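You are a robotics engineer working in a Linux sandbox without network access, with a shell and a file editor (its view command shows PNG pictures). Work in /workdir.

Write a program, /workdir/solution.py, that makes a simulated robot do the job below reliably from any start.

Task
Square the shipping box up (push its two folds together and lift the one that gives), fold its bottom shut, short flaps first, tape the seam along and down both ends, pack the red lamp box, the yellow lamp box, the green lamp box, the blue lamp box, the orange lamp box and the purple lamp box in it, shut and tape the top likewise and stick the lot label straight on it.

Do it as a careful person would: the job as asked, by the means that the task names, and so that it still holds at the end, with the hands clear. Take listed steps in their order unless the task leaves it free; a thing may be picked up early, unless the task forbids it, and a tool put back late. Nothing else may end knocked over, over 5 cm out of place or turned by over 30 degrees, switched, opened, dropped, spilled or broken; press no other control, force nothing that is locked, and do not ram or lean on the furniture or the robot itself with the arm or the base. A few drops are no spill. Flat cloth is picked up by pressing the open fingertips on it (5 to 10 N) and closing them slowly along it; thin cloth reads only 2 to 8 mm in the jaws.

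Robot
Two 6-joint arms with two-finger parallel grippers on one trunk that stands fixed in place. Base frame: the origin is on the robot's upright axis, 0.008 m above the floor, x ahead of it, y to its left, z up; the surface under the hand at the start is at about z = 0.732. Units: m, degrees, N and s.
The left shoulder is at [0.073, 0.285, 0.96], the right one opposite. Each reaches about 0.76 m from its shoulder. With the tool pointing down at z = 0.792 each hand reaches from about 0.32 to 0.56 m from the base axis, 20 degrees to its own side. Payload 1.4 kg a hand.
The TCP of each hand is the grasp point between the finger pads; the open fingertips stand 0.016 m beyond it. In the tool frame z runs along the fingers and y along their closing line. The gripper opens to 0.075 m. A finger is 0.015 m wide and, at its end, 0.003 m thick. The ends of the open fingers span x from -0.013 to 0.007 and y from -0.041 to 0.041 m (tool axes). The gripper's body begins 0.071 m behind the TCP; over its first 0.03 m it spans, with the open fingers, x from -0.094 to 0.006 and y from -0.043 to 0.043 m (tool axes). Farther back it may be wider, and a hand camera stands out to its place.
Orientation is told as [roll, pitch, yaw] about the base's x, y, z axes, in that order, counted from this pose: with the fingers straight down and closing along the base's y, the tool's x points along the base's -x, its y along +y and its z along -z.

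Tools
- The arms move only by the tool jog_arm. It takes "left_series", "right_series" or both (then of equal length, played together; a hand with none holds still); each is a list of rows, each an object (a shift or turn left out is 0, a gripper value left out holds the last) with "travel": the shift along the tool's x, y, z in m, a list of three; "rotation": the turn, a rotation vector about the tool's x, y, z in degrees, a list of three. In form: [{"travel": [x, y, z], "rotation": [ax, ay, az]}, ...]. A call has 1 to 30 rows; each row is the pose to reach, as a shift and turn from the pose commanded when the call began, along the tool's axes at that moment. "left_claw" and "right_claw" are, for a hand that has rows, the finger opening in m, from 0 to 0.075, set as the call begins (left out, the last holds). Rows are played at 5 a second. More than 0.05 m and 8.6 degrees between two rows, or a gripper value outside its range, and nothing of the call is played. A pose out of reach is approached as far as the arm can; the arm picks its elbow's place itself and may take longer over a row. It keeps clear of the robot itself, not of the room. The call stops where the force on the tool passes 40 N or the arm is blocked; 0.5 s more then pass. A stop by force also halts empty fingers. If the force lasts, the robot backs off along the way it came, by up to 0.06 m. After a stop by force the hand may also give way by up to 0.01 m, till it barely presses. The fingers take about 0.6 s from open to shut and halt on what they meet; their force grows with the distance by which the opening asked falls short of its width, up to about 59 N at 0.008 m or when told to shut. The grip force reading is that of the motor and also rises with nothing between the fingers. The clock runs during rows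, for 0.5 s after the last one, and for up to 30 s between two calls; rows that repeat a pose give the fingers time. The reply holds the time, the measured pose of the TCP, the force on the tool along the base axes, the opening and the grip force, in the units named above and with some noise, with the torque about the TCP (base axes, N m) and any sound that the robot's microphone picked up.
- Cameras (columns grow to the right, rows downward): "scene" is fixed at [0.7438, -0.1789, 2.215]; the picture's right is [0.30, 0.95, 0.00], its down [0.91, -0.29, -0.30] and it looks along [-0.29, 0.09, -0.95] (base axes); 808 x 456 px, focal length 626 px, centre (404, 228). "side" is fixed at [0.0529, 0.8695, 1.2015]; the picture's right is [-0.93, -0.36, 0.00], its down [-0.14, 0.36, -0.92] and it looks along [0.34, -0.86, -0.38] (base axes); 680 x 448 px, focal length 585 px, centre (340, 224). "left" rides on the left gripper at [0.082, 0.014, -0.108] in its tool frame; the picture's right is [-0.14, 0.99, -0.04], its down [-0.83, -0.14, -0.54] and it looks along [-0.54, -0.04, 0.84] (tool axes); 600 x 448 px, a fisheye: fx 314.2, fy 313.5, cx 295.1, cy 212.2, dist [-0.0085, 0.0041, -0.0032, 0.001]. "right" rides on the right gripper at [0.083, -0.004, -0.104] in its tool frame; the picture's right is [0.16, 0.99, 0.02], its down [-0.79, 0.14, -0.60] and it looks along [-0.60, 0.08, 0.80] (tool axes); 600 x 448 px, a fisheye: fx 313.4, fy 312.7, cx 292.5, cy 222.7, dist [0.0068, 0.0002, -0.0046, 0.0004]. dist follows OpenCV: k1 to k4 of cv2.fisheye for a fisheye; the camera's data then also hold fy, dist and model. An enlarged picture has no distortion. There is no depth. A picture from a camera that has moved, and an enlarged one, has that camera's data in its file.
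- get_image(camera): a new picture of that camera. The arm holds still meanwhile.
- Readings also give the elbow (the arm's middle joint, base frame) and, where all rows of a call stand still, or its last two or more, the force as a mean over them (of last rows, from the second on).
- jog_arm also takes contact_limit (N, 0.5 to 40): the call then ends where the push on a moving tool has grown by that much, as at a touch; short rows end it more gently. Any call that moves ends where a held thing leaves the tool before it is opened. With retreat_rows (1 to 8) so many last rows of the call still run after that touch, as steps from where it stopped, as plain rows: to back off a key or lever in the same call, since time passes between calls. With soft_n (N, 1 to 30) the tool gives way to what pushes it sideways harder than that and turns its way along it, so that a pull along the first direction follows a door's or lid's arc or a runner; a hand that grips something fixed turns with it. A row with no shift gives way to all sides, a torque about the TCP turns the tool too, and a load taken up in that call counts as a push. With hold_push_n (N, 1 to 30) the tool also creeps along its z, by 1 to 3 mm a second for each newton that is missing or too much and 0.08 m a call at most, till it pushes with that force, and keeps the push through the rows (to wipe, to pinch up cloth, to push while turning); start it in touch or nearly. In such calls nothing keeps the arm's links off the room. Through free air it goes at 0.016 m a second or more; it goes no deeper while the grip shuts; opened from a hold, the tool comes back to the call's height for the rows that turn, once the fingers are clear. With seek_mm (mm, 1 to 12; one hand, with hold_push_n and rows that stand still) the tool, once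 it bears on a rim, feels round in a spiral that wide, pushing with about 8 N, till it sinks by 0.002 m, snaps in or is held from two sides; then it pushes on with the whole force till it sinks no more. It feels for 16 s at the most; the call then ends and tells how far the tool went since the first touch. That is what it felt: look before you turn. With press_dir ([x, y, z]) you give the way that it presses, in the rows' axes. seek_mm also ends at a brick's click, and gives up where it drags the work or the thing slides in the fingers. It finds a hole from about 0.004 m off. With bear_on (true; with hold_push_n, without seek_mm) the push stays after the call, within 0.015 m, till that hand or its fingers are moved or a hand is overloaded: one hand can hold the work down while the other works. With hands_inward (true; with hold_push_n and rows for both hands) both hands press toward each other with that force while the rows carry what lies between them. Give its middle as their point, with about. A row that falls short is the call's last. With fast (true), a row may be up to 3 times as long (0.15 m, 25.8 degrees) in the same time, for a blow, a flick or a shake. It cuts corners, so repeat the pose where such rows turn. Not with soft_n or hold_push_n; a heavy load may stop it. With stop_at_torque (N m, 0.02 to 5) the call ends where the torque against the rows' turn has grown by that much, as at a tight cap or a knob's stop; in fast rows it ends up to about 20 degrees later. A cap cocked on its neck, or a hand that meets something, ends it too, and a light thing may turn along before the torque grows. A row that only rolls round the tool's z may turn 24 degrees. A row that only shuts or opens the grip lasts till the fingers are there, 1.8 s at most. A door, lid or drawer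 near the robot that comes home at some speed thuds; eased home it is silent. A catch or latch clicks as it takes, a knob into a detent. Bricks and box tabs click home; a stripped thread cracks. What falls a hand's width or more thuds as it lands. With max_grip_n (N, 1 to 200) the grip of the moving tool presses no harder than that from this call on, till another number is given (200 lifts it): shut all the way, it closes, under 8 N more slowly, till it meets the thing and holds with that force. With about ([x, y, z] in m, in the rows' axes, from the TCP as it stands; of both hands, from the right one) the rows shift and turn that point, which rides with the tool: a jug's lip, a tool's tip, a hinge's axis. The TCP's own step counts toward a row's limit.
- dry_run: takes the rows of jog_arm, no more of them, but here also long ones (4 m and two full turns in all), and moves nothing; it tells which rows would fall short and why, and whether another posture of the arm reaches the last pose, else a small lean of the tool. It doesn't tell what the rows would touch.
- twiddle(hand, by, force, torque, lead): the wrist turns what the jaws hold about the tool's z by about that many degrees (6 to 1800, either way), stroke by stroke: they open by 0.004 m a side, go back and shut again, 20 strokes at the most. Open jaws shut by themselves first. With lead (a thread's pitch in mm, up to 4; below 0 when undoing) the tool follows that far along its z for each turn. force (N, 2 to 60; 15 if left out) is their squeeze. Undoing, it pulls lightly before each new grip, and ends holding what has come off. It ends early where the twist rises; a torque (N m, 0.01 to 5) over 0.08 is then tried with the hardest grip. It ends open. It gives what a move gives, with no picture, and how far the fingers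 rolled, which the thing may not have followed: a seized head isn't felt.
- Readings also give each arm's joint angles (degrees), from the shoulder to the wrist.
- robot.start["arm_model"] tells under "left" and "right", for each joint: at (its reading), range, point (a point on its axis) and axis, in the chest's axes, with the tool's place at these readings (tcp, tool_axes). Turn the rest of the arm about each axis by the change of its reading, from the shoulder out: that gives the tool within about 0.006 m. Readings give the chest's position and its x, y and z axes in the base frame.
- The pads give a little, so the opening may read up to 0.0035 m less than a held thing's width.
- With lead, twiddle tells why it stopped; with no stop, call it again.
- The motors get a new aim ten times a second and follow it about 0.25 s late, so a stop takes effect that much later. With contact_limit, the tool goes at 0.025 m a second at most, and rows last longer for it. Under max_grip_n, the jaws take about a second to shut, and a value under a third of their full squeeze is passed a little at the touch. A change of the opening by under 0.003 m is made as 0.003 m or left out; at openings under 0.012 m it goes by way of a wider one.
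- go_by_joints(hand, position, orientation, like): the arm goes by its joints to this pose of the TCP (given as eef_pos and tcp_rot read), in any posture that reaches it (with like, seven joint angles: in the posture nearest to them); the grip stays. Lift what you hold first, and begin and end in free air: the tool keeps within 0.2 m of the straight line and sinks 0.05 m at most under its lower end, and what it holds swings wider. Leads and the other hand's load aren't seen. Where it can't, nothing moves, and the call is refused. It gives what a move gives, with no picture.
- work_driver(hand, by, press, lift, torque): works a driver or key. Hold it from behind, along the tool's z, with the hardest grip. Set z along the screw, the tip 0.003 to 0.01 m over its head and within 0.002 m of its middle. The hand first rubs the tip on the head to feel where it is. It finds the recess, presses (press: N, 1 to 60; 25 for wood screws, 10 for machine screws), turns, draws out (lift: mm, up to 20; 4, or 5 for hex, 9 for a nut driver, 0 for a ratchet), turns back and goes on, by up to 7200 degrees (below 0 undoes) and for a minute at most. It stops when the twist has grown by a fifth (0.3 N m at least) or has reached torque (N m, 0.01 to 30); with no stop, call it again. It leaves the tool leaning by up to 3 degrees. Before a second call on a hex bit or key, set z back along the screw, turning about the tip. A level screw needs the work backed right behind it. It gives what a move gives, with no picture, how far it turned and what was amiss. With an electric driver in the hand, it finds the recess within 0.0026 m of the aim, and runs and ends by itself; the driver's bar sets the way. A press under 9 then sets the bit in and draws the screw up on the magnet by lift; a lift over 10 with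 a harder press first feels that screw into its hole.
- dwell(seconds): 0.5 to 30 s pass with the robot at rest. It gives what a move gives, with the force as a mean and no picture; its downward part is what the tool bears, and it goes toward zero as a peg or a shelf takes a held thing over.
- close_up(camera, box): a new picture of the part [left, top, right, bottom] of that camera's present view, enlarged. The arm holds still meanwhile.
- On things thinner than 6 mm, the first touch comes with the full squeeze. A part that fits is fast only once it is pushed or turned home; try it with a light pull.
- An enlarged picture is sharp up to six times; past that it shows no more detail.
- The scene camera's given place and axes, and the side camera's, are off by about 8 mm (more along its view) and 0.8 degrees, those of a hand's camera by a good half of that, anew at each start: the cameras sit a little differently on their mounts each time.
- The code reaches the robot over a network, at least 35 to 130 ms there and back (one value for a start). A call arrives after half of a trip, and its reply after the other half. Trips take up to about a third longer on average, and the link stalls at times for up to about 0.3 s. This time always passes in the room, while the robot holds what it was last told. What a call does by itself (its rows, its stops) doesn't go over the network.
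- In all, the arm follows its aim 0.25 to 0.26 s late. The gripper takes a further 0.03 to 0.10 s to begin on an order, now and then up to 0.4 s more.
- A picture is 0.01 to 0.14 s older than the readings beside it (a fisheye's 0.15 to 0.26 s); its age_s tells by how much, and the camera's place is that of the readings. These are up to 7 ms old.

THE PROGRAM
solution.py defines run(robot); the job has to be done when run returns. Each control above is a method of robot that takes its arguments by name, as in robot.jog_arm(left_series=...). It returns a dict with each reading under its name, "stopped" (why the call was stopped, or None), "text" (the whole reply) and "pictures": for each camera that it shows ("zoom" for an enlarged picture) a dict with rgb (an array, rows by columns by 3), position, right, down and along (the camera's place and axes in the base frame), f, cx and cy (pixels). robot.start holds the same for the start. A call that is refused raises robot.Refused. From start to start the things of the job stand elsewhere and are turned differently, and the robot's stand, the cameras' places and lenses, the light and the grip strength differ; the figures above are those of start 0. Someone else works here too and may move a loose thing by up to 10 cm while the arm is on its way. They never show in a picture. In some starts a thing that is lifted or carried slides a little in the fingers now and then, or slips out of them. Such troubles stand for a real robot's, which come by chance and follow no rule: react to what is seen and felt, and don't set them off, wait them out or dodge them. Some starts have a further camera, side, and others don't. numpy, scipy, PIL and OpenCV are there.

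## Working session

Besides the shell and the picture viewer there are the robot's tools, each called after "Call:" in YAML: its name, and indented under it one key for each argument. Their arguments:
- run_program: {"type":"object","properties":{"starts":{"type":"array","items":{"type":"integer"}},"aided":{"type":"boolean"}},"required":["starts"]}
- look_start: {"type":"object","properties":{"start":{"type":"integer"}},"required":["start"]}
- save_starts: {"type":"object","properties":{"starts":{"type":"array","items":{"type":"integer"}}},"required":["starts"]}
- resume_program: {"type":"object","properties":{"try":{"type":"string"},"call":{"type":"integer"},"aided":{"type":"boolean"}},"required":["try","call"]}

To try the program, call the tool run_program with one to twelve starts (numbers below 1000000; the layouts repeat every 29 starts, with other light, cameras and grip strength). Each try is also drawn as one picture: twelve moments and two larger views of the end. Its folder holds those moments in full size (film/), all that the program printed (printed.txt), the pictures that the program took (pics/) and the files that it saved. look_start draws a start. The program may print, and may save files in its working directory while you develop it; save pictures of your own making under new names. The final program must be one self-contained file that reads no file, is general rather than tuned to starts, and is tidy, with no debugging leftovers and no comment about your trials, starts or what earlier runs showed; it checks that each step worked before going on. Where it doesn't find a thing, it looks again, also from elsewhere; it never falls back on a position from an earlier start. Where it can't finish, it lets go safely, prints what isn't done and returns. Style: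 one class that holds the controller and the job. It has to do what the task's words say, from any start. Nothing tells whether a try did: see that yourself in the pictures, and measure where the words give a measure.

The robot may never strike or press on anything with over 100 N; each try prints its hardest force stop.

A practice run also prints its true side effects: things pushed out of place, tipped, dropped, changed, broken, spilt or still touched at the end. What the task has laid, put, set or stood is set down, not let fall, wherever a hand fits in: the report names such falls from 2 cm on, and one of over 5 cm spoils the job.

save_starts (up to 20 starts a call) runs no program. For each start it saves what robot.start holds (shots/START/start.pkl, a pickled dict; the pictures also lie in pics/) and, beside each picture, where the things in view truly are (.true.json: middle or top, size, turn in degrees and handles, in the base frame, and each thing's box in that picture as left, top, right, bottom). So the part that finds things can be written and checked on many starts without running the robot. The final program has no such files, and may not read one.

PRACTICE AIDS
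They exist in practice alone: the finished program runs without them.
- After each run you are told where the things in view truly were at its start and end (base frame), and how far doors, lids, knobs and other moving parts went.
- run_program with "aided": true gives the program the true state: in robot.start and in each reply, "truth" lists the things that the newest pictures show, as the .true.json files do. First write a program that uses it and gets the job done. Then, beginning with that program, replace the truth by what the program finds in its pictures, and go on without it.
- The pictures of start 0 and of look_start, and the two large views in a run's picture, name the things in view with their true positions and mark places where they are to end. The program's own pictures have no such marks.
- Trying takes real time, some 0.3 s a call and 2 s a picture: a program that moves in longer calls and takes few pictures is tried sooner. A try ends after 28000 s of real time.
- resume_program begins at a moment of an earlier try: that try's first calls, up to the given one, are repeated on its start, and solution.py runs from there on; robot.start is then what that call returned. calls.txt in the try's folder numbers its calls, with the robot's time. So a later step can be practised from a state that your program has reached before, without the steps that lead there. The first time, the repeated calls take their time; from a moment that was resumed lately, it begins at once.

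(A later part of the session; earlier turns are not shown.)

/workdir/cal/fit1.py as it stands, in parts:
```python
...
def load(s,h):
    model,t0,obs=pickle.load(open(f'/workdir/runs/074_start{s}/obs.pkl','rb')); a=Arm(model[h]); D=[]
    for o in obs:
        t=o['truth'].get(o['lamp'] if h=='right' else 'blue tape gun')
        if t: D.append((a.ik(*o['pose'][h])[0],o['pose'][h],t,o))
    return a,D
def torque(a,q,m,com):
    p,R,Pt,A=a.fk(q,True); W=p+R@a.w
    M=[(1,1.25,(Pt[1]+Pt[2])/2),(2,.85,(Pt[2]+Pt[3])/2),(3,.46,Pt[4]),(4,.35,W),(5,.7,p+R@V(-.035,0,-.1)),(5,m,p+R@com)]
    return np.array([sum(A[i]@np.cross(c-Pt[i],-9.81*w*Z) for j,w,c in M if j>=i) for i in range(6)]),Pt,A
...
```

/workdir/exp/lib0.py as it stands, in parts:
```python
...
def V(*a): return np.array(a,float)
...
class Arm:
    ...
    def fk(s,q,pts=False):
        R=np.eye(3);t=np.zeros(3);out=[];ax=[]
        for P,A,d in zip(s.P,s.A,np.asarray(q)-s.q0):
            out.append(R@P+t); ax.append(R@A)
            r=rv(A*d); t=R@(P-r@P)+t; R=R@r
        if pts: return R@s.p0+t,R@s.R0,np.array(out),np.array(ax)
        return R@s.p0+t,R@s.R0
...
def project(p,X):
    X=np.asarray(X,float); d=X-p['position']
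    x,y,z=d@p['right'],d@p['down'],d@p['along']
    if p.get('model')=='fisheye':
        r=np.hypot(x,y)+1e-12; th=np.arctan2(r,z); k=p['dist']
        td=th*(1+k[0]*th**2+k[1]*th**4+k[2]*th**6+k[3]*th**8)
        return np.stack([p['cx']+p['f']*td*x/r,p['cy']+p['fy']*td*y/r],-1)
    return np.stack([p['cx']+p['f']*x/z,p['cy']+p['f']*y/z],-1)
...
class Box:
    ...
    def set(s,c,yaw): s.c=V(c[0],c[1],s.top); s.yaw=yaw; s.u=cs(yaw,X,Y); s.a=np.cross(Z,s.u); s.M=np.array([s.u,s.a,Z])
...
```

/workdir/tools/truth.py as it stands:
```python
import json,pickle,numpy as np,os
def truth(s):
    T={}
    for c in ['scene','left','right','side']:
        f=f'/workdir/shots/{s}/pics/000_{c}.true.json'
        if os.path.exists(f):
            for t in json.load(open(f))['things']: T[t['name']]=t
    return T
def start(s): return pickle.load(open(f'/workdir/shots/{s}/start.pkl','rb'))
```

```bash
cd /workdir && cat > cal/fit2.py <<'E'
from fit1 import *
for s in(3,14):
    for h in('right','left'):
        a,D=load(s,h); G0=np.median([R.T@(V(*t['centre'])-p) for q,(p,R),t,o in D],0); N=len(D)
        T=[torque(a,d[0],.1 if h=='right' else .4,G0) for d in D]
        rows=[];y=[]
        for i,((q,(p,R),t,o),(tau,Pt,A)) in enumerate(zip(D,T)):
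            pts=[V(*t['centre'])]+([V(*t['handles'][0])] if h=='left' else [])
            for k,c in enumerate(pts):
                J=np.cross(A,c-Pt).T*np.pi/180; e=np.zeros((3,N)); e[:,i]=J[:,0]
                rows.append(np.c_[R*(k==0),R*(k==1),J,J*tau,J*np.tanh(tau/0.03)*[0,0,0,1,1,1],e]); y.append(c-p)
        M=np.vstack(rows); y=np.concatenate(y); x=np.linalg.lstsq(np.vstack([M,np.diag([1e-6]*6+[1e-3/4]*18+[1e-3/.6]*N)]),np.r_[y,np.zeros(24+N)],rcond=None)[0]
        e=(M@x-y).reshape(N,-1,3)[:,0]; print(s,h,'rms mm',(e.std(0)*1000).round(1),*[k+str(x[6+6*i:12+6*i].round(2)) for i,k in enumerate('ocb')])
        dq=np.array([d[3]['Q'][h][1][0]-d[3]['Q'][h][0][0] for d in D]); i=np.argsort(dq)
        print('  J1:',' '.join('%d:%.1f'%(dq[j],x[24+j]) for j in i[::2]))
        print('  tool-frame resid by time',[ (np.mean([D[j][1][1].T@e[j] for j in range(k,k+6)],0)*1000).round().astype(int).tolist() for k in range(0,N,6)])
E
cd cal; python3 fit2.py
```

```text
3 right rms mm [4.1 1.6 5.6] o[-0.13  1.29 -3.    1.25 -1.6  -3.7 ] c[ 0.   -0.08  0.31  0.81  1.17 -1.98] b[-0.    0.   -0.   -0.15  0.84  0.3 ]
  J1: -46:-0.3 -43:0.0 -36:1.1 -34:0.9 -32:0.7 -26:-0.7 -21:0.8 -20:0.8 -16:0.4 -16:-0.7 -15:1.0 -11:1.5 -11:0.4 -4:0.2 0:0.5 2:0.6 2:-0.8 7:-1.2 10:-0.7 12:-1.4 13:-1.1 17:-0.3 17:-1.3 18:-0.6 19:-0.4 26:-1.1 36:0.0 38:-0.7 46:-1.9 57:-1.1
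  tool-frame resid by time [[3, 0, 7], [1, 1, 6], [2, 1, 5], [2, -1, 5], [0, 0, 2], [-2, 0, 1], [-2, 0, -1], [-2, 0, -5], [-2, -1, -10], [0, 0, -9]]
3 left rms mm [2.4 1.5 2.5] o[-1.15 -5.57  6.5  -4.6  -1.49 -7.25] c[-0.    0.31 -0.44  0.02  0.05  3.4 ] b[-0.   -0.   -0.    0.33  0.13  0.01]
  J1: -78:-1.2 -66:-1.4 -48:-0.8 -45:-1.7 -42:-0.5 -33:-0.1 -27:0.3 -22:-1.5 -20:-0.5 -14:-0.9 -13:-0.6 -11:1.6 -4:-0.2 -3:0.8 -2:1.3 2:-0.7 3:1.4 6:-1.0 8:0.9 12:0.3 14:-0.0 18:0.6 21:-0.6 26:1.3 30:1.0 38:0.4 41:0.9 48:1.8 50:2.0 58:1.9
  tool-frame resid by time [[0, 0, 1], [1, 0, 1], [1, -1, 2], [0, 0, 1], [-1, 0, 3], [1, 1, 0], [-1, -1, 2], [-1, -1, -2], [-1, 0, -4], [0, 1, -5]]
14 right rms mm [0.5 0.3 0.5] o[-0.2   1.12 -1.56  1.08 -0.92  0.28] c[ 0.   -0.05  0.11  0.41  0.31  0.8 ] b[ 0.    0.   -0.    0.1   0.16 -0.06]
  J1: -50:0.2 -43:0.4 -41:0.5 -34:0.1 -32:0.4 -26:0.4 -21:0.4 -20:0.5 -16:-0.0 -16:0.1 -15:0.3 -11:0.4 -11:-0.1 -1:0.2 0:-0.0 2:-0.2 5:-0.0 8:-0.2 10:-0.3 11:-0.5 12:-0.6 14:-0.3 17:0.0 18:-0.3 19:0.2 24:-0.1 36:-0.3 38:-0.4 46:-0.4 57:-0.8
  tool-frame resid by time [[0, 0, 0], [0, 0, 0], [0, 0, 0], [0, 0, 0], [0, 0, 0], [0, 0, 0], [0, 0, 0], [0, 0, 0], [0, 0, 0], [0, 0, 0]]
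14 left rms mm [0.9 0.5 0.8] o[ 0.84 -3.42  3.77 -2.56  2.23  5.9 ] c[ 0.    0.2  -0.28  0.3   0.42  0.05] b[ 0.   -0.    0.    0.28  0.11  0.02]
  J1: -78:-0.9 -66:-0.9 -47:-0.5 -43:-0.3 -38:0.0 -36:-0.3 -33:-0.0 -27:0.1 -20:-0.4 -14:-0.5 -13:-0.4 -12:-0.3 -10:-0.2 -4:-0.3 -3:0.6 2:-0.9 3:0.6 7:-0.8 8:0.5 12:0.0 18:0.3 20:0.2 22:-0.3 27:0.0 30:0.7 39:1.1 41:0.3 48:1.0 50:1.2 58:1.2
  tool-frame resid by time [[0, 0, 0], [0, 0, 0], [0, 0, 0], [0, 0, 0], [0, 0, 0], [0, 0, 0], [0, 0, 0], [0, 0, 0], [0, 0, -1], [0, 0, 0]]
```

```bash
cd /workdir && cat > cal/fit3.py <<'E'
from fit1 import *
for s in(14,3):
    for h in('right','left'):
        a,D=load(s,h); G0=np.median([R.T@(V(*t['centre'])-p) for q,(p,R),t,o in D],0); N=len(D)
        T=[torque(a,d[0],.1 if h=='right' else .4,G0) for d in D]; qm=V(0,15,90,20,90,0); print(s,h)
        for use in('oct','ocr','ocg','ocgb','ocgbd','ocgbt','ocgbr','ocgbq','ocgbl'):
            rows=[];y=[]
            for i,((q,(p,R),t,o),(tau,Pt,A)) in enumerate(zip(D,T)):
                pts=[V(*t['centre'])]+([V(*t['handles'][0])] if h=='left' else []); dq=np.sign(o['Q'][h][1]-o['Q'][h][0])
                for k,c in enumerate(pts):
                    J=np.cross(A,c-Pt).T*np.pi/180; e=np.zeros((3,60)); j=(i//6 if s==3 else 0)*6+3*k; e[:,j:j+3]=R
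                    F=dict(o=J,c=(J*tau)[:,1:],b=(J*np.tanh(tau/0.03))[:,3:],d=J*dq,g=J*(q-qm)/100,q=J*((q-qm)/100)**2,t=np.eye(3)/1000,r=np.cross(np.eye(3)[:2],c-Pt[0]).T*np.pi/180,l=np.diff(Pt[1:4],axis=0).T/264)
                    rows.append(np.hstack([e]+[F[u] for u in use])); y.append(c-p)
            M=np.vstack(rows); y=np.concatenate(y); n=M.shape[1]; x=np.linalg.lstsq(np.vstack([M,np.diag([1e-6]*60+[1e-3/6]*(n-60))]),np.r_[y,np.zeros(n)],rcond=None)[0]
            e=(M@x-y).reshape(-1,3); I=np.cumsum([60]+[F[u].shape[1] for u in use])
            print('  ',use,(e.std(0)*1000).round(2),*[u+str(x[i:j].round(2).tolist()) for u,i,j in zip(use,I,I[1:]) if use=='ocgb' or u==use[-1]])
E
cd cal; python3 fit3.py
```

```text
14 right
   oct [0.52 0.82 0.42] t[6.73, 0.44, -3.06]
   ocr [0.81 1.79 0.96] r[-0.04, 1.32]
   ocg [0.62 0.89 0.49] g[-1.63, 1.28, 0.34, 0.81, -0.82, -0.04]
   ocgb [0.6  0.88 0.48] o[-0.27, 2.04, -1.86, 0.78, -0.97, 1.1] c[-0.13, 0.14, 0.51, -0.33, 1.28] g[-1.63, 1.11, 0.35, 0.67, -0.67, -0.21] b[0.12, 0.1, -0.26]
   ocgbd [0.52 0.61 0.49] d[-0.12, -0.02, 0.01, -0.01, -0.0, -0.25]
   ocgbt [0.44 0.76 0.38] t[4.86, 0.66, -1.38]
   ocgbr [0.59 0.84 0.43] r[-0.15, -0.4]
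   ocgbq [0.59 0.86 0.46] q[-0.31, 1.5, -0.68, 0.24, 0.61, -0.26]
   ocgbl [0.52 0.87 0.48] l[2.89, 4.95]
14 left
   oct [0.42 0.6  0.55] t[-9.72, -1.89, 0.45]
   ocr [0.94 2.02 1.24] r[0.41, -3.45]
   ocg [1.02 1.03 0.86] g[2.85, 0.23, -0.55, -0.05, 1.21, 0.21]
   ocgb [0.98 1.02 0.84] o[1.09, -3.31, 3.84, -2.38, 2.3, 3.98] c[0.17, -0.27, 0.3, 0.89, -0.38] g[2.85, -0.06, -0.66, -0.45, 1.1, 0.17] b[0.25, -0.01, 0.08]
   ocgbd [0.95 0.89 0.83] d[-0.1, -0.01, -0.02, 0.0, 0.05, -0.06]
   ocgbt [0.4  0.57 0.52] t[-10.31, -2.14, 1.37]
   ocgbr [0.92 0.99 0.65] r[0.06, -1.18]
   ocgbq [0.9  0.98 0.85] q[0.93, -3.66, 1.41, -0.3, -0.19, 0.11]
   ocgbl [0.84 1.03 0.72] l[-6.03, -8.02]
3 right
   oct [0.86 0.97 1.17] t[7.26, -0.21, -3.26]
   ocr [1.19 1.93 1.51] r[-0.05, 1.14]
   ocg [0.97 1.   1.2 ] g[-1.77, 0.7, 0.32, 1.01, -0.68, 0.5]
   ocgb [0.96 0.99 1.19] o[-0.43, 2.41, -2.0, 1.18, -1.83, -0.08] c[-0.12, 0.1, 0.43, -0.59, 1.95] g[-1.77, 0.57, 0.33, 1.01, -0.43, 0.34] b[0.06, 0.14, -0.23]
   ocgbd [0.91 0.94 1.2 ] d[-0.07, 0.01, 0.02, -0.03, 0.02, -0.26]
   ocgbt [0.86 0.91 1.14] t[5.92, -0.06, -1.62]
   ocgbr [0.95 0.92 1.15] r[-0.15, -0.9]
   ocgbq [0.95 0.99 1.17] q[-0.15, 1.21, -0.83, 0.35, 0.32, -0.32]
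   ocgbl [0.94 0.99 1.14] l[3.5, 5.47]
3 left
   oct [0.62 0.84 0.76] t[-17.82, 3.92, 2.93]
   ocr [1.71 3.38 2.2 ] r[0.2, -5.55]
   ocg [1.85 1.91 1.57] g[5.12, -1.61, -0.84, -0.58, 1.25, 0.25]
   ocgb [1.8  1.89 1.56] o[-0.47, -7.31, 7.11, -4.51, -1.13, -9.14] c[0.44, -0.47, 0.03, 0.81, 1.66] g[5.13, -2.21, -0.99, -1.16, 1.18, 0.09] b[0.38, -0.03, -0.15]
   ocgbd [1.82 1.68 1.55] d[-0.13, -0.01, 0.05, -0.02, 0.19, -0.03]
   ocgbt [0.6  0.79 0.69] t[-17.63, 4.07, 4.6]
   ocgbr [1.48 1.74 1.27] r[-0.39, -1.78]
   ocgbq [1.74 1.85 1.52] q[1.06, -4.41, 1.7, -0.46, -2.87, 0.94]
   ocgbl [1.64 1.92 1.39] l[-8.29, -14.2]
```

```bash
cd /workdir && sed -i "s/for use in('oct.*:/for use in('ot','oct','octb','octbd'):/; s/ if use=='ocgb' or u==use\[-1\]//" cal/fit3.py && cat >> cal/fit3.py <<'E'
            if use=='octb':
                for q in ([0,0,90,88,90,0],[0,10,95,75,90,0],[0,30,90,60,90,0],[0,45,80,55,90,0],[0,0,90,0,90,0],a.q0):
                    p,R,Pt,A=a.fk(q,True); J=np.cross(A,p-Pt).T*np.pi/180; print('        ',q,p,(J@x[60:66]*1000).round(1))
E
cd cal; python3 fit3.py
```

```text
14 right
   ot [0.56 0.88 0.53] o[-0.29, -0.11, -0.08, 1.77, -0.93, 4.05] t[6.23, 0.28, -2.82]
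   oct [0.52 0.82 0.42] o[-0.32, -0.7, 0.12, 1.59, -0.95, 4.14] c[0.05, -0.01, 0.25, 0.24, -2.21] t[6.73, 0.44, -3.06]
   octb [0.48 0.78 0.4 ] o[-0.32, -0.73, 0.2, 1.38, -0.94, 4.24] c[0.05, -0.0, 0.19, -0.04, 0.19] t[6.79, 0.48, -2.41] b[0.21, 0.12, -0.21]
         [0, 0, 90, 88, 90, 0] [ 0.2894 -0.3     1.0423] [-7.5  4.7  2.8]
         [0, 10, 95, 75, 90, 0] [ 0.3341 -0.3     0.9742] [-6.9  4.4  3.6]
         [0, 30, 90, 60, 90, 0] [ 0.4102 -0.3     0.8778] [-5.9  4.   4.6]
         [0, 45, 80, 55, 90, 0] [ 0.4578 -0.3     0.815 ] [-5.1  3.8  5.2]
         [0, 0, 90, 0, 90, 0] [ 0.5653 -0.3     1.24  ] [-4.6  3.2 -1.3]
         [  2.65  -3.59 101.41  81.91  89.67   2.72] [ 0.2712 -0.2872  1.0091] [-7.2  4.5  2.8]
   octbd [0.36 0.38 0.39] o[-0.32, -0.28, -0.23, 1.29, -0.96, 2.97] c[0.03, 0.03, 0.22, 0.23, -0.33] t[5.27, 0.51, -1.63] b[0.18, 0.11, -0.13] d[-0.13, -0.02, 0.0, 0.0, -0.02, -0.13]
14 left
   ot [0.47 0.67 0.67] o[0.73, 0.03, -0.26, -2.05, 2.25, 0.53] t[-10.17, -2.05, -0.55]
   oct [0.42 0.6  0.55] o[0.72, -0.56, 0.04, -2.29, 2.21, 1.3] c[0.05, -0.02, 0.26, 0.44, 0.66] t[-9.72, -1.89, 0.45]
   octb [0.41 0.57 0.53] o[0.69, -0.57, 0.1, -2.44, 2.22, 0.75] c[0.05, -0.01, 0.22, 0.25, -0.73] t[-9.63, -2.04, 0.88] b[0.15, 0.11, 0.07]
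         [0, 0, 90, 88, 90, 0] [0.2894 0.3    1.0424] [9.2 3.1 0.2]
         [0, 10, 95, 75, 90, 0] [0.334  0.3    0.9743] [9.7 2.5 0.3]
         [0, 30, 90, 60, 90, 0] [0.4102 0.3    0.8779] [10.5  1.6  1. ]
         [0, 45, 80, 55, 90, 0] [0.4578 0.3    0.8151] [11.1  1.   1.5]
         [0, 0, 90, 0, 90, 0] [0.5652 0.3    1.2401] [-0.9 -0.3 14.2]
         [ 0.04  4.29 93.53 82.52 90.36 -0.17] [0.3052 0.301  1.0094] [ 9.4  2.9 -0. ]
   octbd [0.35 0.4  0.5 ] o[0.69, -0.33, -0.04, -2.45, 2.19, 1.63] c[0.04, -0.01, 0.21, 0.25, -0.62] t[-10.35, -2.1, 0.94] b[0.15, 0.1, 0.04] d[-0.1, -0.02, -0.02, -0.01, -0.02, -0.03]
3 right
   ot [0.87 0.96 1.21] o[-0.35, 0.12, -0.36, 2.17, -1.83, -1.81] t[6.77, -0.35, -2.89]
   oct [0.86 0.97 1.17] o[-0.39, -0.33, -0.38, 2.19, -1.83, -0.77] c[0.03, 0.03, 0.0, 0.15, -0.23] t[7.26, -0.21, -3.26]
   octb [0.85 0.93 1.16] o[-0.39, -0.35, -0.3, 2.0, -1.81, -0.13] c[0.04, 0.03, -0.06, -0.19, 0.18] t[7.29, -0.11, -2.73] b[0.22, 0.14, -0.08]
         [0, 0, 90, 88, 90, 0] [ 0.2894 -0.3     1.0423] [-8.   3.6  3.6]
         [0, 10, 95, 75, 90, 0] [ 0.334  -0.3     0.9742] [-7.2  3.3  4.2]
         [0, 30, 90, 60, 90, 0] [ 0.4102 -0.3     0.8778] [-6.2  2.8  4.6]
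         [0, 45, 80, 55, 90, 0] [ 0.4578 -0.3     0.815 ] [-5.7  2.5  4.9]
         [0, 0, 90, 0, 90, 0] [ 0.5653 -0.3     1.2399] [-3.3  1.7 -2.8]
         [12.34  8.17 94.88 76.64 89.59 12.48] [ 0.3196 -0.2323  0.984 ] [-7.8  1.7  4.4]
   octbd [0.84 0.85 1.15] o[-0.39, -0.02, -0.54, 2.0, -1.82, -0.16] c[0.02, 0.04, -0.04, -0.11, 0.3] t[6.42, -0.1, -2.45] b[0.17, 0.13, -0.11] d[-0.07, 0.01, -0.01, -0.01, 0.0, -0.19]
3 left
   ot [0.71 0.88 0.82] o[-0.08, -0.08, 0.18, -4.48, -1.25, 0.52] t[-18.49, 3.52, 1.75]
   oct [0.62 0.84 0.76] o[-0.06, -0.79, 0.51, -4.69, -1.31, 1.7] c[0.06, -0.01, 0.19, 0.49, 3.23] t[-17.82, 3.92, 2.93]
   octb [0.6  0.81 0.73] o[-0.07, -0.83, 0.66, -4.89, -1.3, 1.76] c[0.06, -0.01, 0.15, 0.19, -0.73] t[-17.66, 3.89, 3.61] b[0.14, 0.18, 0.26]
         [0, 0, 90, 88, 90, 0] [0.2894 0.3    1.0423] [17.3 -4.8 -2.4]
         [0, 10, 95, 75, 90, 0] [0.334  0.3    0.9743] [17.5 -4.8 -2.5]
         [0, 30, 90, 60, 90, 0] [0.4102 0.3    0.8778] [18.1 -4.7 -1.3]
         [0, 45, 80, 55, 90, 0] [0.4578 0.3    0.8151] [18.8 -4.6 -0.5]
         [0, 0, 90, 0, 90, 0] [0.5652 0.3    1.24  ] [-0.1 -4.5 21.9]
         [47.65 24.44 73.87 82.83 90.37 47.44] [0.2698 0.0233 0.9845] [  9.4 -16.7  -0. ]
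   octbd [0.6  0.62 0.68] o[-0.07, -0.62, 0.65, -4.88, -1.3, 2.14] c[0.06, -0.03, 0.13, 0.12, 0.3] t[-18.37, 3.88, 3.6] b[0.14, 0.22, 0.23] d[-0.1, -0.06, -0.04, -0.02, 0.02, 0.12]
```

```bash
cd /workdir
cat tools/ortho.py; python3 tools/ortho.py; python3 - <<'E'
import sys,pickle; sys.path[:0]=['/workdir/exp','/workdir/tools']
from lib0 import *
import truth as T
S={}
for s in range(40):
    for k,v in T.truth(s).items():
        if 'size' in v: S.setdefault(k,set()).add(tuple(v['size']))
for k,v in S.items(): print(k,v)
for s in (3,14):
  model,t0,obs=pickle.load(open(f'/workdir/runs/074_start{s}/obs.pkl','rb'))
  for h in('left','right'):
    e=np.array([o['q'][h]-o['Q'][h][1] for o in obs]); d=np.array([np.sign(o['Q'][h][1]-o['Q'][h][0]) for o in obs]); a=Arm(model[h])
    print(s,h,e.mean(0).round(2),(e*d).mean(0).round(2),(e-d*(e*d).mean(0)).std(0).round(2),np.std([o['pose'][h][0]-a.fk(o['Q'][h][1])[0] for o in obs],0))
E
```

```text
import sys,pickle,cv2,numpy as np
sys.path.insert(0,'/workdir/exp'); sys.path.insert(0,'/workdir/tools')
from lib0 import *
from truth import truth,start
ims=[]
S=220
for s in range(29):
    st=start(s); t=truth(s); z=0.74; p=st['pictures']['scene']
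    xs=0.85-np.arange(int(0.75*S))/S; ys=0.72-np.arange(int(1.44*S))/S
    G=np.stack(np.broadcast_arrays(xs[:,None],ys[None,:],z),-1); uv=project(p,G).astype(np.float32)
    im=cv2.remap(p['rgb'][...,::-1],uv[...,0],uv[...,1],cv2.INTER_AREA); im=np.clip(im*1.3,0,255).astype(np.uint8)
    px=lambda q:(int((0.72-q[1])*S),int((0.85-q[0])*S))
    B=Box(None,0);B.set((0.41,0.05),-58)
    cv2.polylines(im,[np.array([px(B(a*.114,b*.079,0)) for a,b in((1,1),(1,-1),(-1,-1),(-1,1))])],True,(0,0,255))
    cv2.putText(im,str(s),(2,14),0,0.5,(0,255,255)); ims.append(im)
ims.append(ims[0]*0)
cv2.imwrite('/workdir/view/a.png',np.vstack([np.hstack(ims[i:i+5]) for i in range(0,30,5)]))
shipping box {(0.22, 0.111, 0.004)}
red lamp box {(0.046, 0.046, 0.085), (0.047, 0.047, 0.086), (0.047, 0.047, 0.081), (0.044, 0.044, 0.085), (0.046, 0.046, 0.088), (0.046, 0.046, 0.083), (0.046, 0.046, 0.087), (0.046, 0.046, 0.082), (0.046, 0.046, 0.086), (0.048, 0.048, 0.085), (0.045, 0.045, 0.085), (0.048, 0.048, 0.084), (0.045, 0.045, 0.084), (0.047, 0.047, 0.085), (0.048, 0.048, 0.083), (0.045, 0.045, 0.083), (0.045, 0.045, 0.087), (0.047, 0.047, 0.084), (0.045, 0.045, 0.086), (0.047, 0.047, 0.083), (0.047, 0.047, 0.087)}
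shipping box inside {(0.208, 0.138)}
yellow lamp box {(0.046, 0.046, 0.085), (0.047, 0.047, 0.086), (0.047, 0.047, 0.081), (0.044, 0.044, 0.085), (0.046, 0.046, 0.088), (0.046, 0.046, 0.083), (0.046, 0.046, 0.087), (0.046, 0.046, 0.082), (0.046, 0.046, 0.086), (0.048, 0.048, 0.085), (0.045, 0.045, 0.085), (0.048, 0.048, 0.084), (0.045, 0.045, 0.084), (0.047, 0.047, 0.085), (0.048, 0.048, 0.083), (0.045, 0.045, 0.083), (0.045, 0.045, 0.087), (0.047, 0.047, 0.084), (0.045, 0.045, 0.086), (0.047, 0.047, 0.083), (0.047, 0.047, 0.087)}
green lamp box {(0.046, 0.046, 0.085), (0.047, 0.047, 0.086), (0.047, 0.047, 0.081), (0.044, 0.044, 0.085), (0.046, 0.046, 0.088), (0.046, 0.046, 0.083), (0.046, 0.046, 0.087), (0.046, 0.046, 0.082), (0.046, 0.046, 0.086), (0.048, 0.048, 0.085), (0.045, 0.045, 0.085), (0.048, 0.048, 0.084), (0.045, 0.045, 0.084), (0.047, 0.047, 0.085), (0.048, 0.048, 0.083), (0.045, 0.045, 0.083), (0.045, 0.045, 0.087), (0.047, 0.047, 0.084), (0.045, 0.045, 0.086), (0.047, 0.047, 0.083), (0.047, 0.047, 0.087)}
blue lamp box {(0.046, 0.046, 0.085), (0.047, 0.047, 0.086), (0.047, 0.047, 0.081), (0.044, 0.044, 0.085), (0.046, 0.046, 0.088), (0.046, 0.046, 0.083), (0.046, 0.046, 0.087), (0.046, 0.046, 0.082), (0.046, 0.046, 0.086), (0.048, 0.048, 0.085), (0.045, 0.045, 0.085), (0.048, 0.048, 0.084), (0.045, 0.045, 0.084), (0.047, 0.047, 0.085), (0.048, 0.048, 0.083), (0.045, 0.045, 0.083), (0.045, 0.045, 0.087), (0.047, 0.047, 0.084), (0.045, 0.045, 0.086), (0.047, 0.047, 0.083), (0.047, 0.047, 0.087)}
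orange lamp box {(0.046, 0.046, 0.085), (0.047, 0.047, 0.086), (0.047, 0.047, 0.081), (0.044, 0.044, 0.085), (0.046, 0.046, 0.088), (0.046, 0.046, 0.083), (0.046, 0.046, 0.087), (0.046, 0.046, 0.082), (0.046, 0.046, 0.086), (0.048, 0.048, 0.085), (0.045, 0.045, 0.085), (0.048, 0.048, 0.084), (0.045, 0.045, 0.084), (0.047, 0.047, 0.085), (0.048, 0.048, 0.083), (0.045, 0.045, 0.083), (0.045, 0.045, 0.087), (0.047, 0.047, 0.084), (0.045, 0.045, 0.086), (0.047, 0.047, 0.083), (0.047, 0.047, 0.087)}
purple lamp box {(0.046, 0.046, 0.085), (0.047, 0.047, 0.086), (0.047, 0.047, 0.081), (0.044, 0.044, 0.085), (0.046, 0.046, 0.088), (0.046, 0.046, 0.083), (0.046, 0.046, 0.087), (0.046, 0.046, 0.082), (0.046, 0.046, 0.086), (0.048, 0.048, 0.085), (0.045, 0.045, 0.085), (0.048, 0.048, 0.084), (0.045, 0.045, 0.084), (0.047, 0.047, 0.085), (0.048, 0.048, 0.083), (0.045, 0.045, 0.083), (0.045, 0.045, 0.087), (0.047, 0.047, 0.084), (0.045, 0.045, 0.086), (0.047, 0.047, 0.083), (0.047, 0.047, 0.087)}
lot label {(0.06, 0.09, 0.0)}
label feeder {(0.12, 0.118, 0.075)}
blue tape gun {(0.307, 0.125, 0.058)}
packing tape roll {(0.098, 0.098, 0.044), (0.099, 0.099, 0.047), (0.093, 0.093, 0.045), (0.098, 0.098, 0.047)}
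3 left [-0.05  0.93  1.21  2.59 -0.1   0.15] [-0.13 -0.34 -0.08 -1.75 -1.16 -0.17] [0.1  0.26 0.28 1.32 1.61 0.29] [0.0049 0.0054 0.0096]
3 right [0.01 0.08 0.2  0.13 0.04 0.03] [-0.15 -0.28 -0.18 -0.31 -0.31 -0.19] [0.1  0.17 0.21 0.26 0.21 0.16] [0.0011 0.0012 0.002 ]
14 left [ 0.01  0.99  1.08  2.48 -0.33  0.21] [-0.12 -0.33 -0.17 -1.62 -1.13 -0.18] [0.15 0.27 0.3  1.28 1.61 0.36] [0.0051 0.0055 0.0084]
14 right [-0.03  0.15  0.11  0.24 -0.05 -0.  ] [-0.15 -0.27 -0.17 -0.29 -0.29 -0.18] [0.13 0.23 0.36 0.36 0.2  0.2 ] [0.0014 0.0014 0.0019]
```

View /workdir/view/a.png

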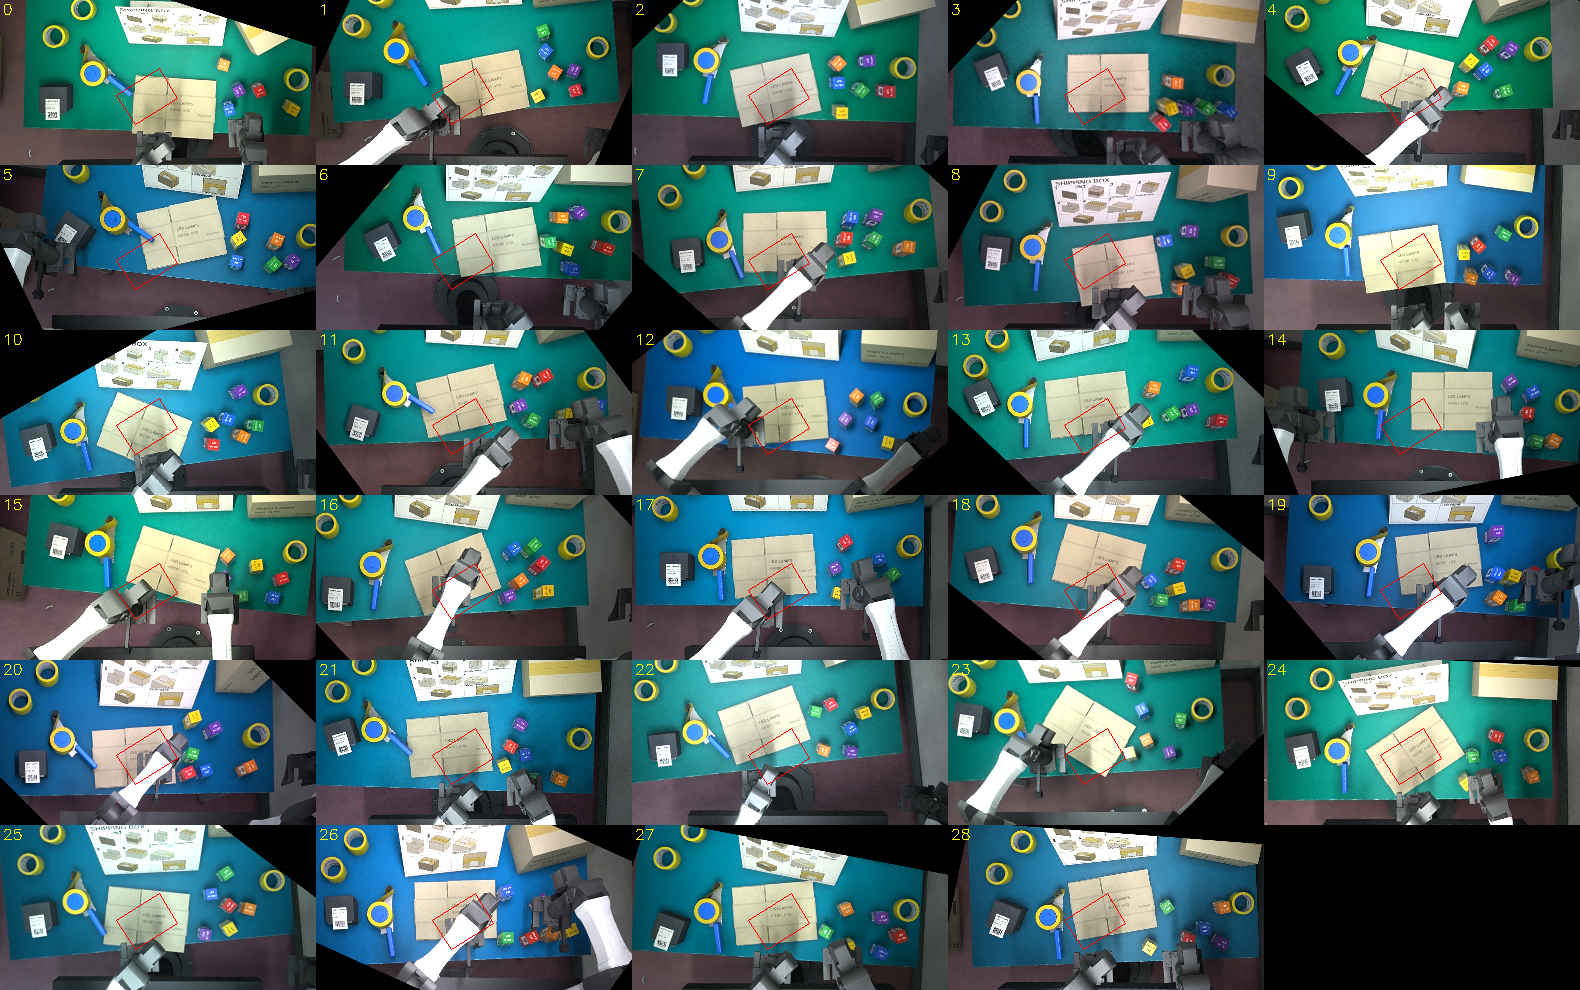

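```bash
cd /workdir && cat runs/073_start14/pics/002_zoom.json | head -c 700; echo; cat runs/073_start14/pics/003_scene.json | head -c 600; cat > /tmp/o.py <<'E'
import sys; sys.path[:0]=['/workdir/exp','/workdir/tools']
from lib0 import *; import truth as T, itertools
ims=[]
def wire(im,p,lo,hi,col):
    C=np.array(list(itertools.product(*zip(lo,hi))))
    for i in range(8):
        for j in(1,2,4):
            if i&j==0:
                L=np.linspace(C[i],C[i|j],20); L=L[(L-p['position'])@p['along']>0.05]
                if len(L)>1: cv2.polylines(im,[project(p,L).astype(np.int32)],False,col)
for s,c in((1,'scene'),(23,'scene'),(3,'scene'),(0,'side'),(5,'side'),(9,'side')):
    p=T.start(s)['pictures'][c]; im=np.clip(p['rgb'][...,::-1]*1.5,0,255).astype(np.uint8).copy()
    wire(im,p,(-.1,-.37,.87),(.12,.37,.893),(0,0,255)); wire(im,p,(-.07,-.02,.893),(-.03,.02,1.6),(0,255,255)); wire(im,p,(0,-.8,0),(1,-.8,1.0),(255,0,255))
    ims.append(cv2.resize(im,(640,400)))
cv2.imwrite('/workdir/view/a.png',np.vstack([np.hstack(ims[:3]),np.hstack(ims[3:])]))
import collections
for s in range(29): S=T.start(s); print(s,np.round(S['left_eef_pos'],2),np.round(S['right_eef_pos'],2),end='; ')
E
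python3 /tmp/o.py
```

```text
{"position": [0.207, -0.1423, 1.8826], "right": [0.1895, -0.9819, 0.0], "down": [-0.9422, -0.1819, -0.2814], "along": [0.2763, 0.0533, -0.9596], "f": 1328.5, "cx": 850.4, "cy": 210.0, "age_s": 0.092}
{"position": [0.207, -0.1423, 1.8826], "right": [0.1895, -0.9819, 0.0], "down": [-0.9422, -0.1819, -0.2814], "along": [0.2763, 0.0533, -0.9596], "f": 626.4, "cx": 404.0, "cy": 228.0, "age_s": 0.086}0 [0.27 0.01 0.98] [ 0.31 -0.33  0.98]; 1 [0.27 0.02 0.99] [ 0.2  -0.53  0.98]; 2 [0.26 0.07 0.99] [ 0.24 -0.49  1.01]; 3 [0.27 0.02 0.98] [ 0.32 -0.23  0.98]; 4 [0.27 0.05 1.  ] [ 0.23 -0.5   0.99]; 5 [0.31 0.3  1.  ] [ 0.17 -0.53  1.  ]; 6 [ 0.27 -0.    0.98] [ 0.32 -0.29  0.98]; 7 [0.27 0.04 1.  ] [ 0.23 -0.5   1.  ]; 8 [0.27 0.02 0.99] [ 0.28 -0.28  0.99]; 9 [0.27 0.03 0.98] [ 0.29 -0.16  1.01]; 10 [0.26 0.06 0.98] [ 0.23 -0.5   0.98]; 11 [0.26 0.07 0.98] [ 0.32 -0.22  0.98]; 12 [0.27 0.05 1.01] [ 0.2  -0.52  0.98]; 13 [0.27 0.04 1.  ] [ 0.23 -0.49  1.01]; 14 [0.31 0.3  1.01] [ 0.27 -0.29  1.01]; 15 [ 0.27 -0.02  0.99] [ 0.27 -0.29  0.99]; 16 [0.3  0.15 1.  ] [ 0.25 -0.47  1.  ]; 17 [0.26 0.08 0.99] [ 0.32 -0.24  0.99]; 18 [0.27 0.05 1.  ] [ 0.23 -0.5   1.  ]; 19 [0.27 0.02 0.99] [ 0.3  -0.34  0.99]; 20 [0.26 0.08 0.99] [ 0.25 -0.47  0.99]; 21 [0.27 0.07 0.99] [ 0.29 -0.17  1.01]; 22 [0.31 0.12 0.99] [ 0.25 -0.48  0.98]; 23 [0.31 0.13 1.  ] [ 0.26 -0.47  1.  ]; 24 [0.27 0.04 1.  ] [ 0.33 -0.22  1.  ]; 25 [0.27 0.06 0.99] [ 0.23 -0.5   1.01]; 26 [0.26 0.07 0.99] [ 0.33 -0.21  0.98]; 27 [0.27 0.06 0.98] [ 0.29 -0.17  1.01]; 28 [0.27 0.01 1.  ] [ 0.28 -0.28  1.01]; 
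```

View /workdir/view/a.png

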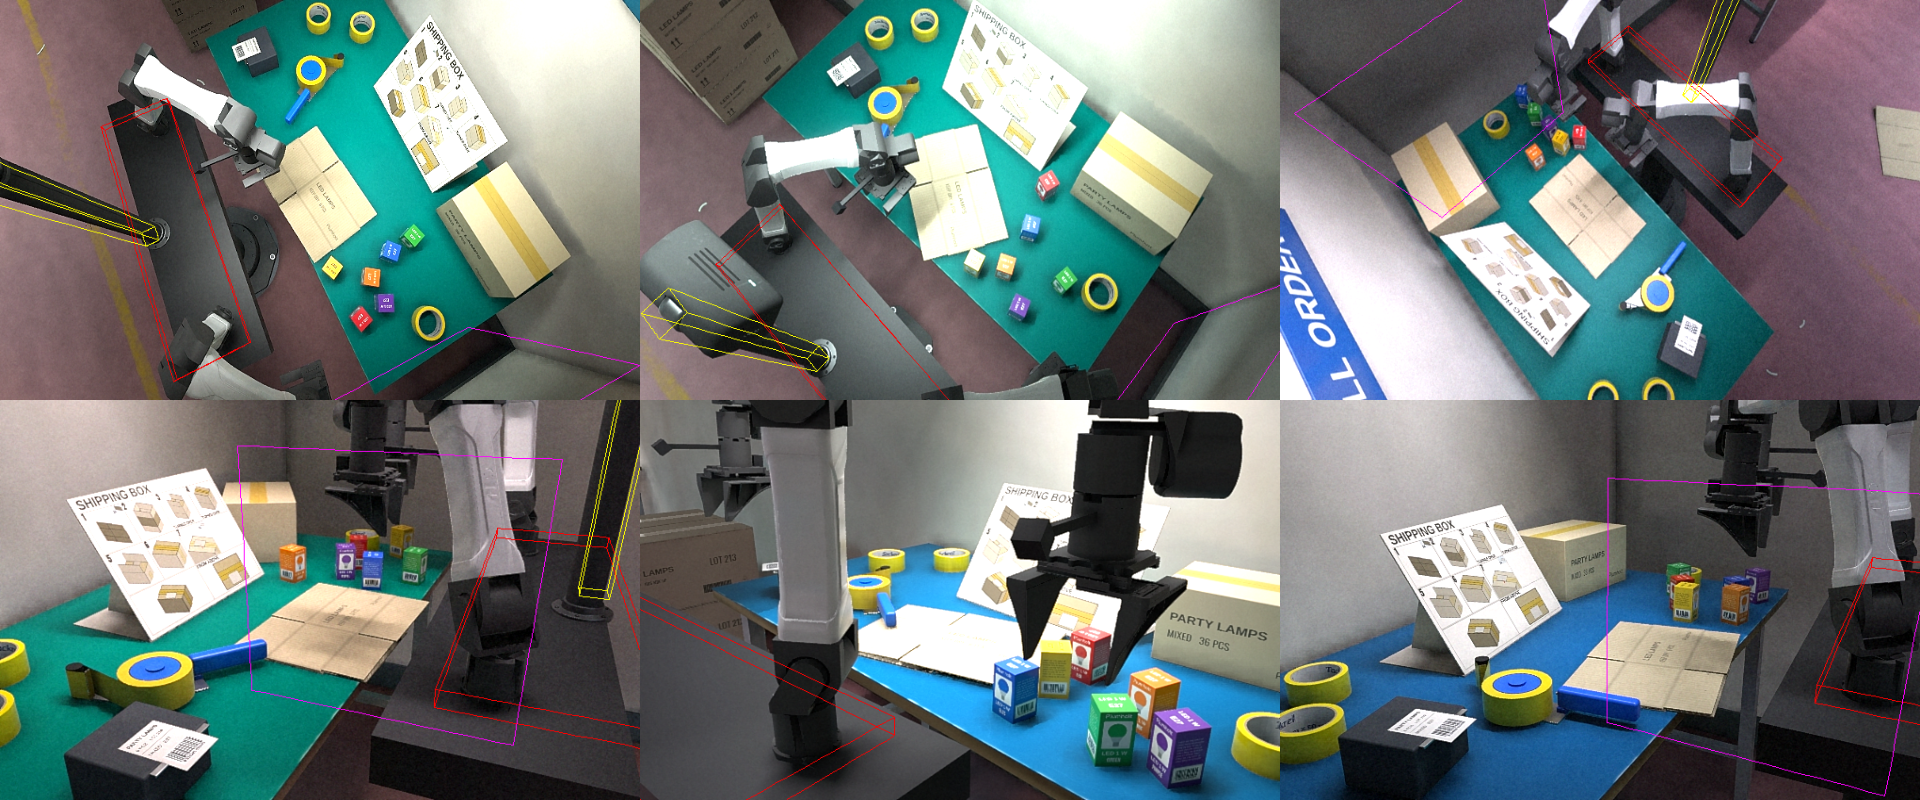

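```bash
cd /workdir && python3 - <<'E'
import glob,pickle,re,collections
C=collections.Counter(); K=collections.Counter(); ex={}
for f in glob.glob('runs/*/log.pkl'):
    try: D=pickle.load(open(f,'rb'))
    except Exception: continue
    for x in (D['log'] if isinstance(D,dict) else D):
        r=x[2]
        for k in r: K[k]+=1
        for l in r['text'].split('\n')+['STOP '+str(r['stopped'])]:
            if re.match(r'(left|right)_|chest|clock',l): continue
            k=re.sub(r'-?[\d.]+|left|right','#',l)[:110]; C[k]+=1; ex[k]=l
for k,n in C.most_common(30): print(n,ex[k][:420])
print([k for k in K if not re.match('left_|right_',k)])
E
```

```text
1354 STOP None
1089 right joints allow a turn about the tool's z of: [110.0, -120.0]
445 3.24 times; it has an f, cx and cy of its own
89 taken
17 stops so far: 1
14 left hand out of reach, approached as far as the arm can: row 1 (row 1: the arm would meet the other arm; short by 0.009 m and 1.0 degrees)
13 heard: rip
10 stopped in row 6 (left hand): the held thing left the tool; the commanded pose is now the measured one
10 STOP stopped in row 6 (left hand): the held thing left the tool; the commanded pose is now the measured one
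8 right hand out of reach, approached as far as the arm can: row 10 (row 10: joint 4 at its end (1 is at the shoulder); short by 0.024 m and 2.0 degrees)
8 the right forearm leant on something, up to 8 N
5 heard: snap
2 stops so far: 1, the hardest at 48 N
2 the left wrist leant on something, up to 8 N
1 stopped in row 9 (right hand): the force on the tool passed its limit at 48 N (the readings are from after the stop); the commanded pose is now the measured one
1 STOP stopped in row 9 (right hand): the force on the tool passed its limit at 48 N (the readings are from after the stop); the commanded pose is now the measured one
1 stopped in row 2 (left hand): the arm was blocked (arm near the other arm); the commanded pose is now the measured one
1 STOP stopped in row 2 (left hand): the arm was blocked (arm near the other arm); the commanded pose is now the measured one
1 heard: rip, snap
1 heard: rip, rip
1 right hand out of reach, approached as far as the arm can: row 28 (row 28: the arm would meet the robot's body; short by 0.012 m and 1.0 degrees)
1 left hand out of reach, approached as far as the arm can: row 22 (row 22: the arm can't take that pose from this posture; short by 0.01 m and 0.0 degrees)
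1 left hand would fall short: row 1 (row 1: joint 4 at its end (1 is at the shoulder); short by 0.376 m and 0.0 degrees; no clear posture reaches the last pose from here)
['stopped', 'text', 'clock', "left joints allow a turn about the tool's z of", 'chest position', 'chest axes', 'truth', 'taken', '3.18 times; it has an f, cx and cy of its own', '3.89 times; it has an f, cx and cy of its own', "right joints allow a turn about the tool's z of", '2.49 times; it has an f, cx and cy of its own', 'left hand out of reach, approached as far as the arm can', '2.95 times; it has an f, cx and cy of its own', '3.29 times; it has an f, cx and cy of its own', '3.86 times; it has an f, cx and cy of its own', '3.27 times; it has an f, cx and cy of its own', '3.32 times; it has an f, cx and cy of its own', '3.33 times; it has an f, cx and cy of its own', '3.50 times; it has an f, cx and cy of its own', 'heard', '5.77 times; it has an f, cx and cy of its own', '5.73 times; it has an f, cx and cy of its own', '5.70 times; it has an f, cx and cy of its own', '4.92 times; it has an f, cx and cy of its own', '5.49 times; it has an f, cx and cy of its own', '4.82 times; it has an f, cx and cy of its own', '3.25 times; it has an f, cx and cy of its own', '3.24 times; it has an f, cx and cy of its own', 'the right forearm leant on something, up to 8 N', '3.87 times; it has an f, cx and cy of its own', 'the right forearm leant on something, up to 7 N', '4.47 times; it has an f, cx and cy of its own', '4.39 times; it has an f, cx and cy of its own', '4.35 times; it has an f, cx and cy of its own', '4.36 times; it has an f, cx and cy of its own', '4.25 times; it has an f, cx and cy of its own', '4.44 times; it has an f, cx and cy of its own', '4.15 times; it has an f, cx and cy of its own', '4.19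 times; it has an f, cx and cy of its own', '4.22 times; it has an f, cx and cy of its own', '4.30 times; it has an f, cx and cy of its own', '3.67 times; it has an f, cx and cy of its own', '4.28 times; it has an f, cx and cy of its own', '3.34 times; it has an f, cx and cy of its own', '3.35 times; it has an f, cx and cy of its own', '3.16 times; it has an f, cx and cy of its own', '3.07 times; it has an f, cx and cy of its own', '4.20 times; it has an f, cx and cy of its own', '1.73 times; it has an f, cx and cy of its own', '4.33 times; it has an f, cx and cy of its own', '2.37 times; it has an f, cx and cy of its own', '4.27 times; it has an f, cx and cy of its own', '1.87 times; it has an f, cx and cy of its own', '2.39 times; it has an f, cx and cy of its own', 'stops so far', 'stopped in row 9 (right hand)', '2.32 times; it has an f, cx and cy of its own', 'stopped in row 2 (left hand)', '3.45 times; it has an f, cx and cy of its own', '3.70 times; it has an f, cx and cy of its own', '3.85 times; it has an f, cx and cy of its own', '6.59 times; it has an f, cx and cy of its own', '6.26 times; it has an f, cx and cy of its own', '4.73 times; it has an f, cx and cy of its own', '3.80 times; it has an f, cx and cy of its own', '4.49 times; it has an f, cx and cy of its own', '4.46 times; it has an f, cx and cy of its own', '3.15 times; it has an f, cx and cy of its own', '3.06 times; it has an f, cx and cy of its own', '3.03 times; it has an f, cx and cy of its own', 'the left wrist leant on something, up to 8 N', '3.12 times; it has an f, cx and cy of its own', '5.56 times; it has an f, cx and cy of its own', '4.96 times; it has an f, cx and cy of its own', 'stopped in row 5 (right hand)', '3.38 times; it has an f, cx and cy of its own', '5.33 times; it has an f, cx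 and cy of its own', '6.16 times; it has an f, cx and cy of its own', '6.12 times; it has an f, cx and cy of its own', '5.99 times; it has an f, cx and cy of its own', '5.86 times; it has an f, cx and cy of its own', '5.53 times; it has an f, cx and cy of its own', '5.19 times; it has an f, cx and cy of its own', 'right hand out of reach, approached as far as the arm can', '4.98 times; it has an f, cx and cy of its own', '4.77 times; it has an f, cx and cy of its own', '5.65 times; it has an f, cx and cy of its own', '5.61 times; it has an f, cx and cy of its own', '2.30 times; it has an f, cx and cy of its own', '3.22 times; it has an f, cx and cy of its own', '3.30 times; it has an f, cx and cy of its own', '2.57 times; it has an f, cx and cy of its own', '2.12 times; it has an f, cx and cy of its own', '5.62 times; it has an f, cx and cy of its own', '5.57 times; it has an f, cx and cy of its own', '5.71 times; it has an f, cx and cy of its own', '6.08 times; it has an f, cx and cy of its own', '5.92 times; it has an f, cx and cy of its own', '5.81 times; it has an f, cx and cy of its own', '5.11 times; it has an f, cx and cy of its own', '4.86 times; it has an f, cx and cy of its own', '5.69 times; it has an f, cx and cy of its own', '5.63 times; it has an f, cx and cy of its own', '2.19 times; it has an f, cx and cy of its own', 'stopped in row 7 (left hand)', 'stopped in row 6 (left hand)', 'stopped in row 3 (right hand)', '3.96 times; it has an f, cx and cy of its own', '3.13 times; it has an f, cx and cy of its own', '3.11 times; it has an f, cx and cy of its own', '2.85 times; it has an f, cx and cy of its own', '2.88 times; it has an f, cx and cy of its own', '2.93 times; it has an f, cx and cy of its own', '2.94 times; it has an f, cx and cy of its own', '3.05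 times; it has an f, cx and cy of its own', '3.02 times; it has an f, cx and cy of its own', 'the right forearm leant on something, up to 13 N', '5.15 times; it has an f, cx and cy of its own', 'the right forearm leant on something, up to 14 N', 'the right forearm leant on something, up to 15 N', '5.00 times; it has an f, cx and cy of its own', '5.50 times; it has an f, cx and cy of its own', '5.03 times; it has an f, cx and cy of its own', '3.19 times; it has an f, cx and cy of its own', '3.71 times; it has an f, cx and cy of its own', '7.48 times; it has an f, cx and cy of its own', '9.53 times; it has an f, cx and cy of its own', '4.29 times; it has an f, cx and cy of its own', '2.62 times; it has an f, cx and cy of its own', '1.23 times; it has an f, cx and cy of its own', '3.10 times; it has an f, cx and cy of its own', '2.48 times; it has an f, cx and cy of its own', '5.90 times; it has an f, cx and cy of its own', '5.27 times; it has an f, cx and cy of its own', '2.71 times; it has an f, cx and cy of its own', '3.20 times; it has an f, cx and cy of its own', 'stopped in row 4 (left hand)', '3.21 times; it has an f, cx and cy of its own', 'stopped in row 3 (left hand)', '1.48 times; it has an f, cx and cy of its own', '1.92 times; it has an f, cx and cy of its own', 'left hand would fall short', '2.31 times; it has an f, cx and cy of its own']
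```

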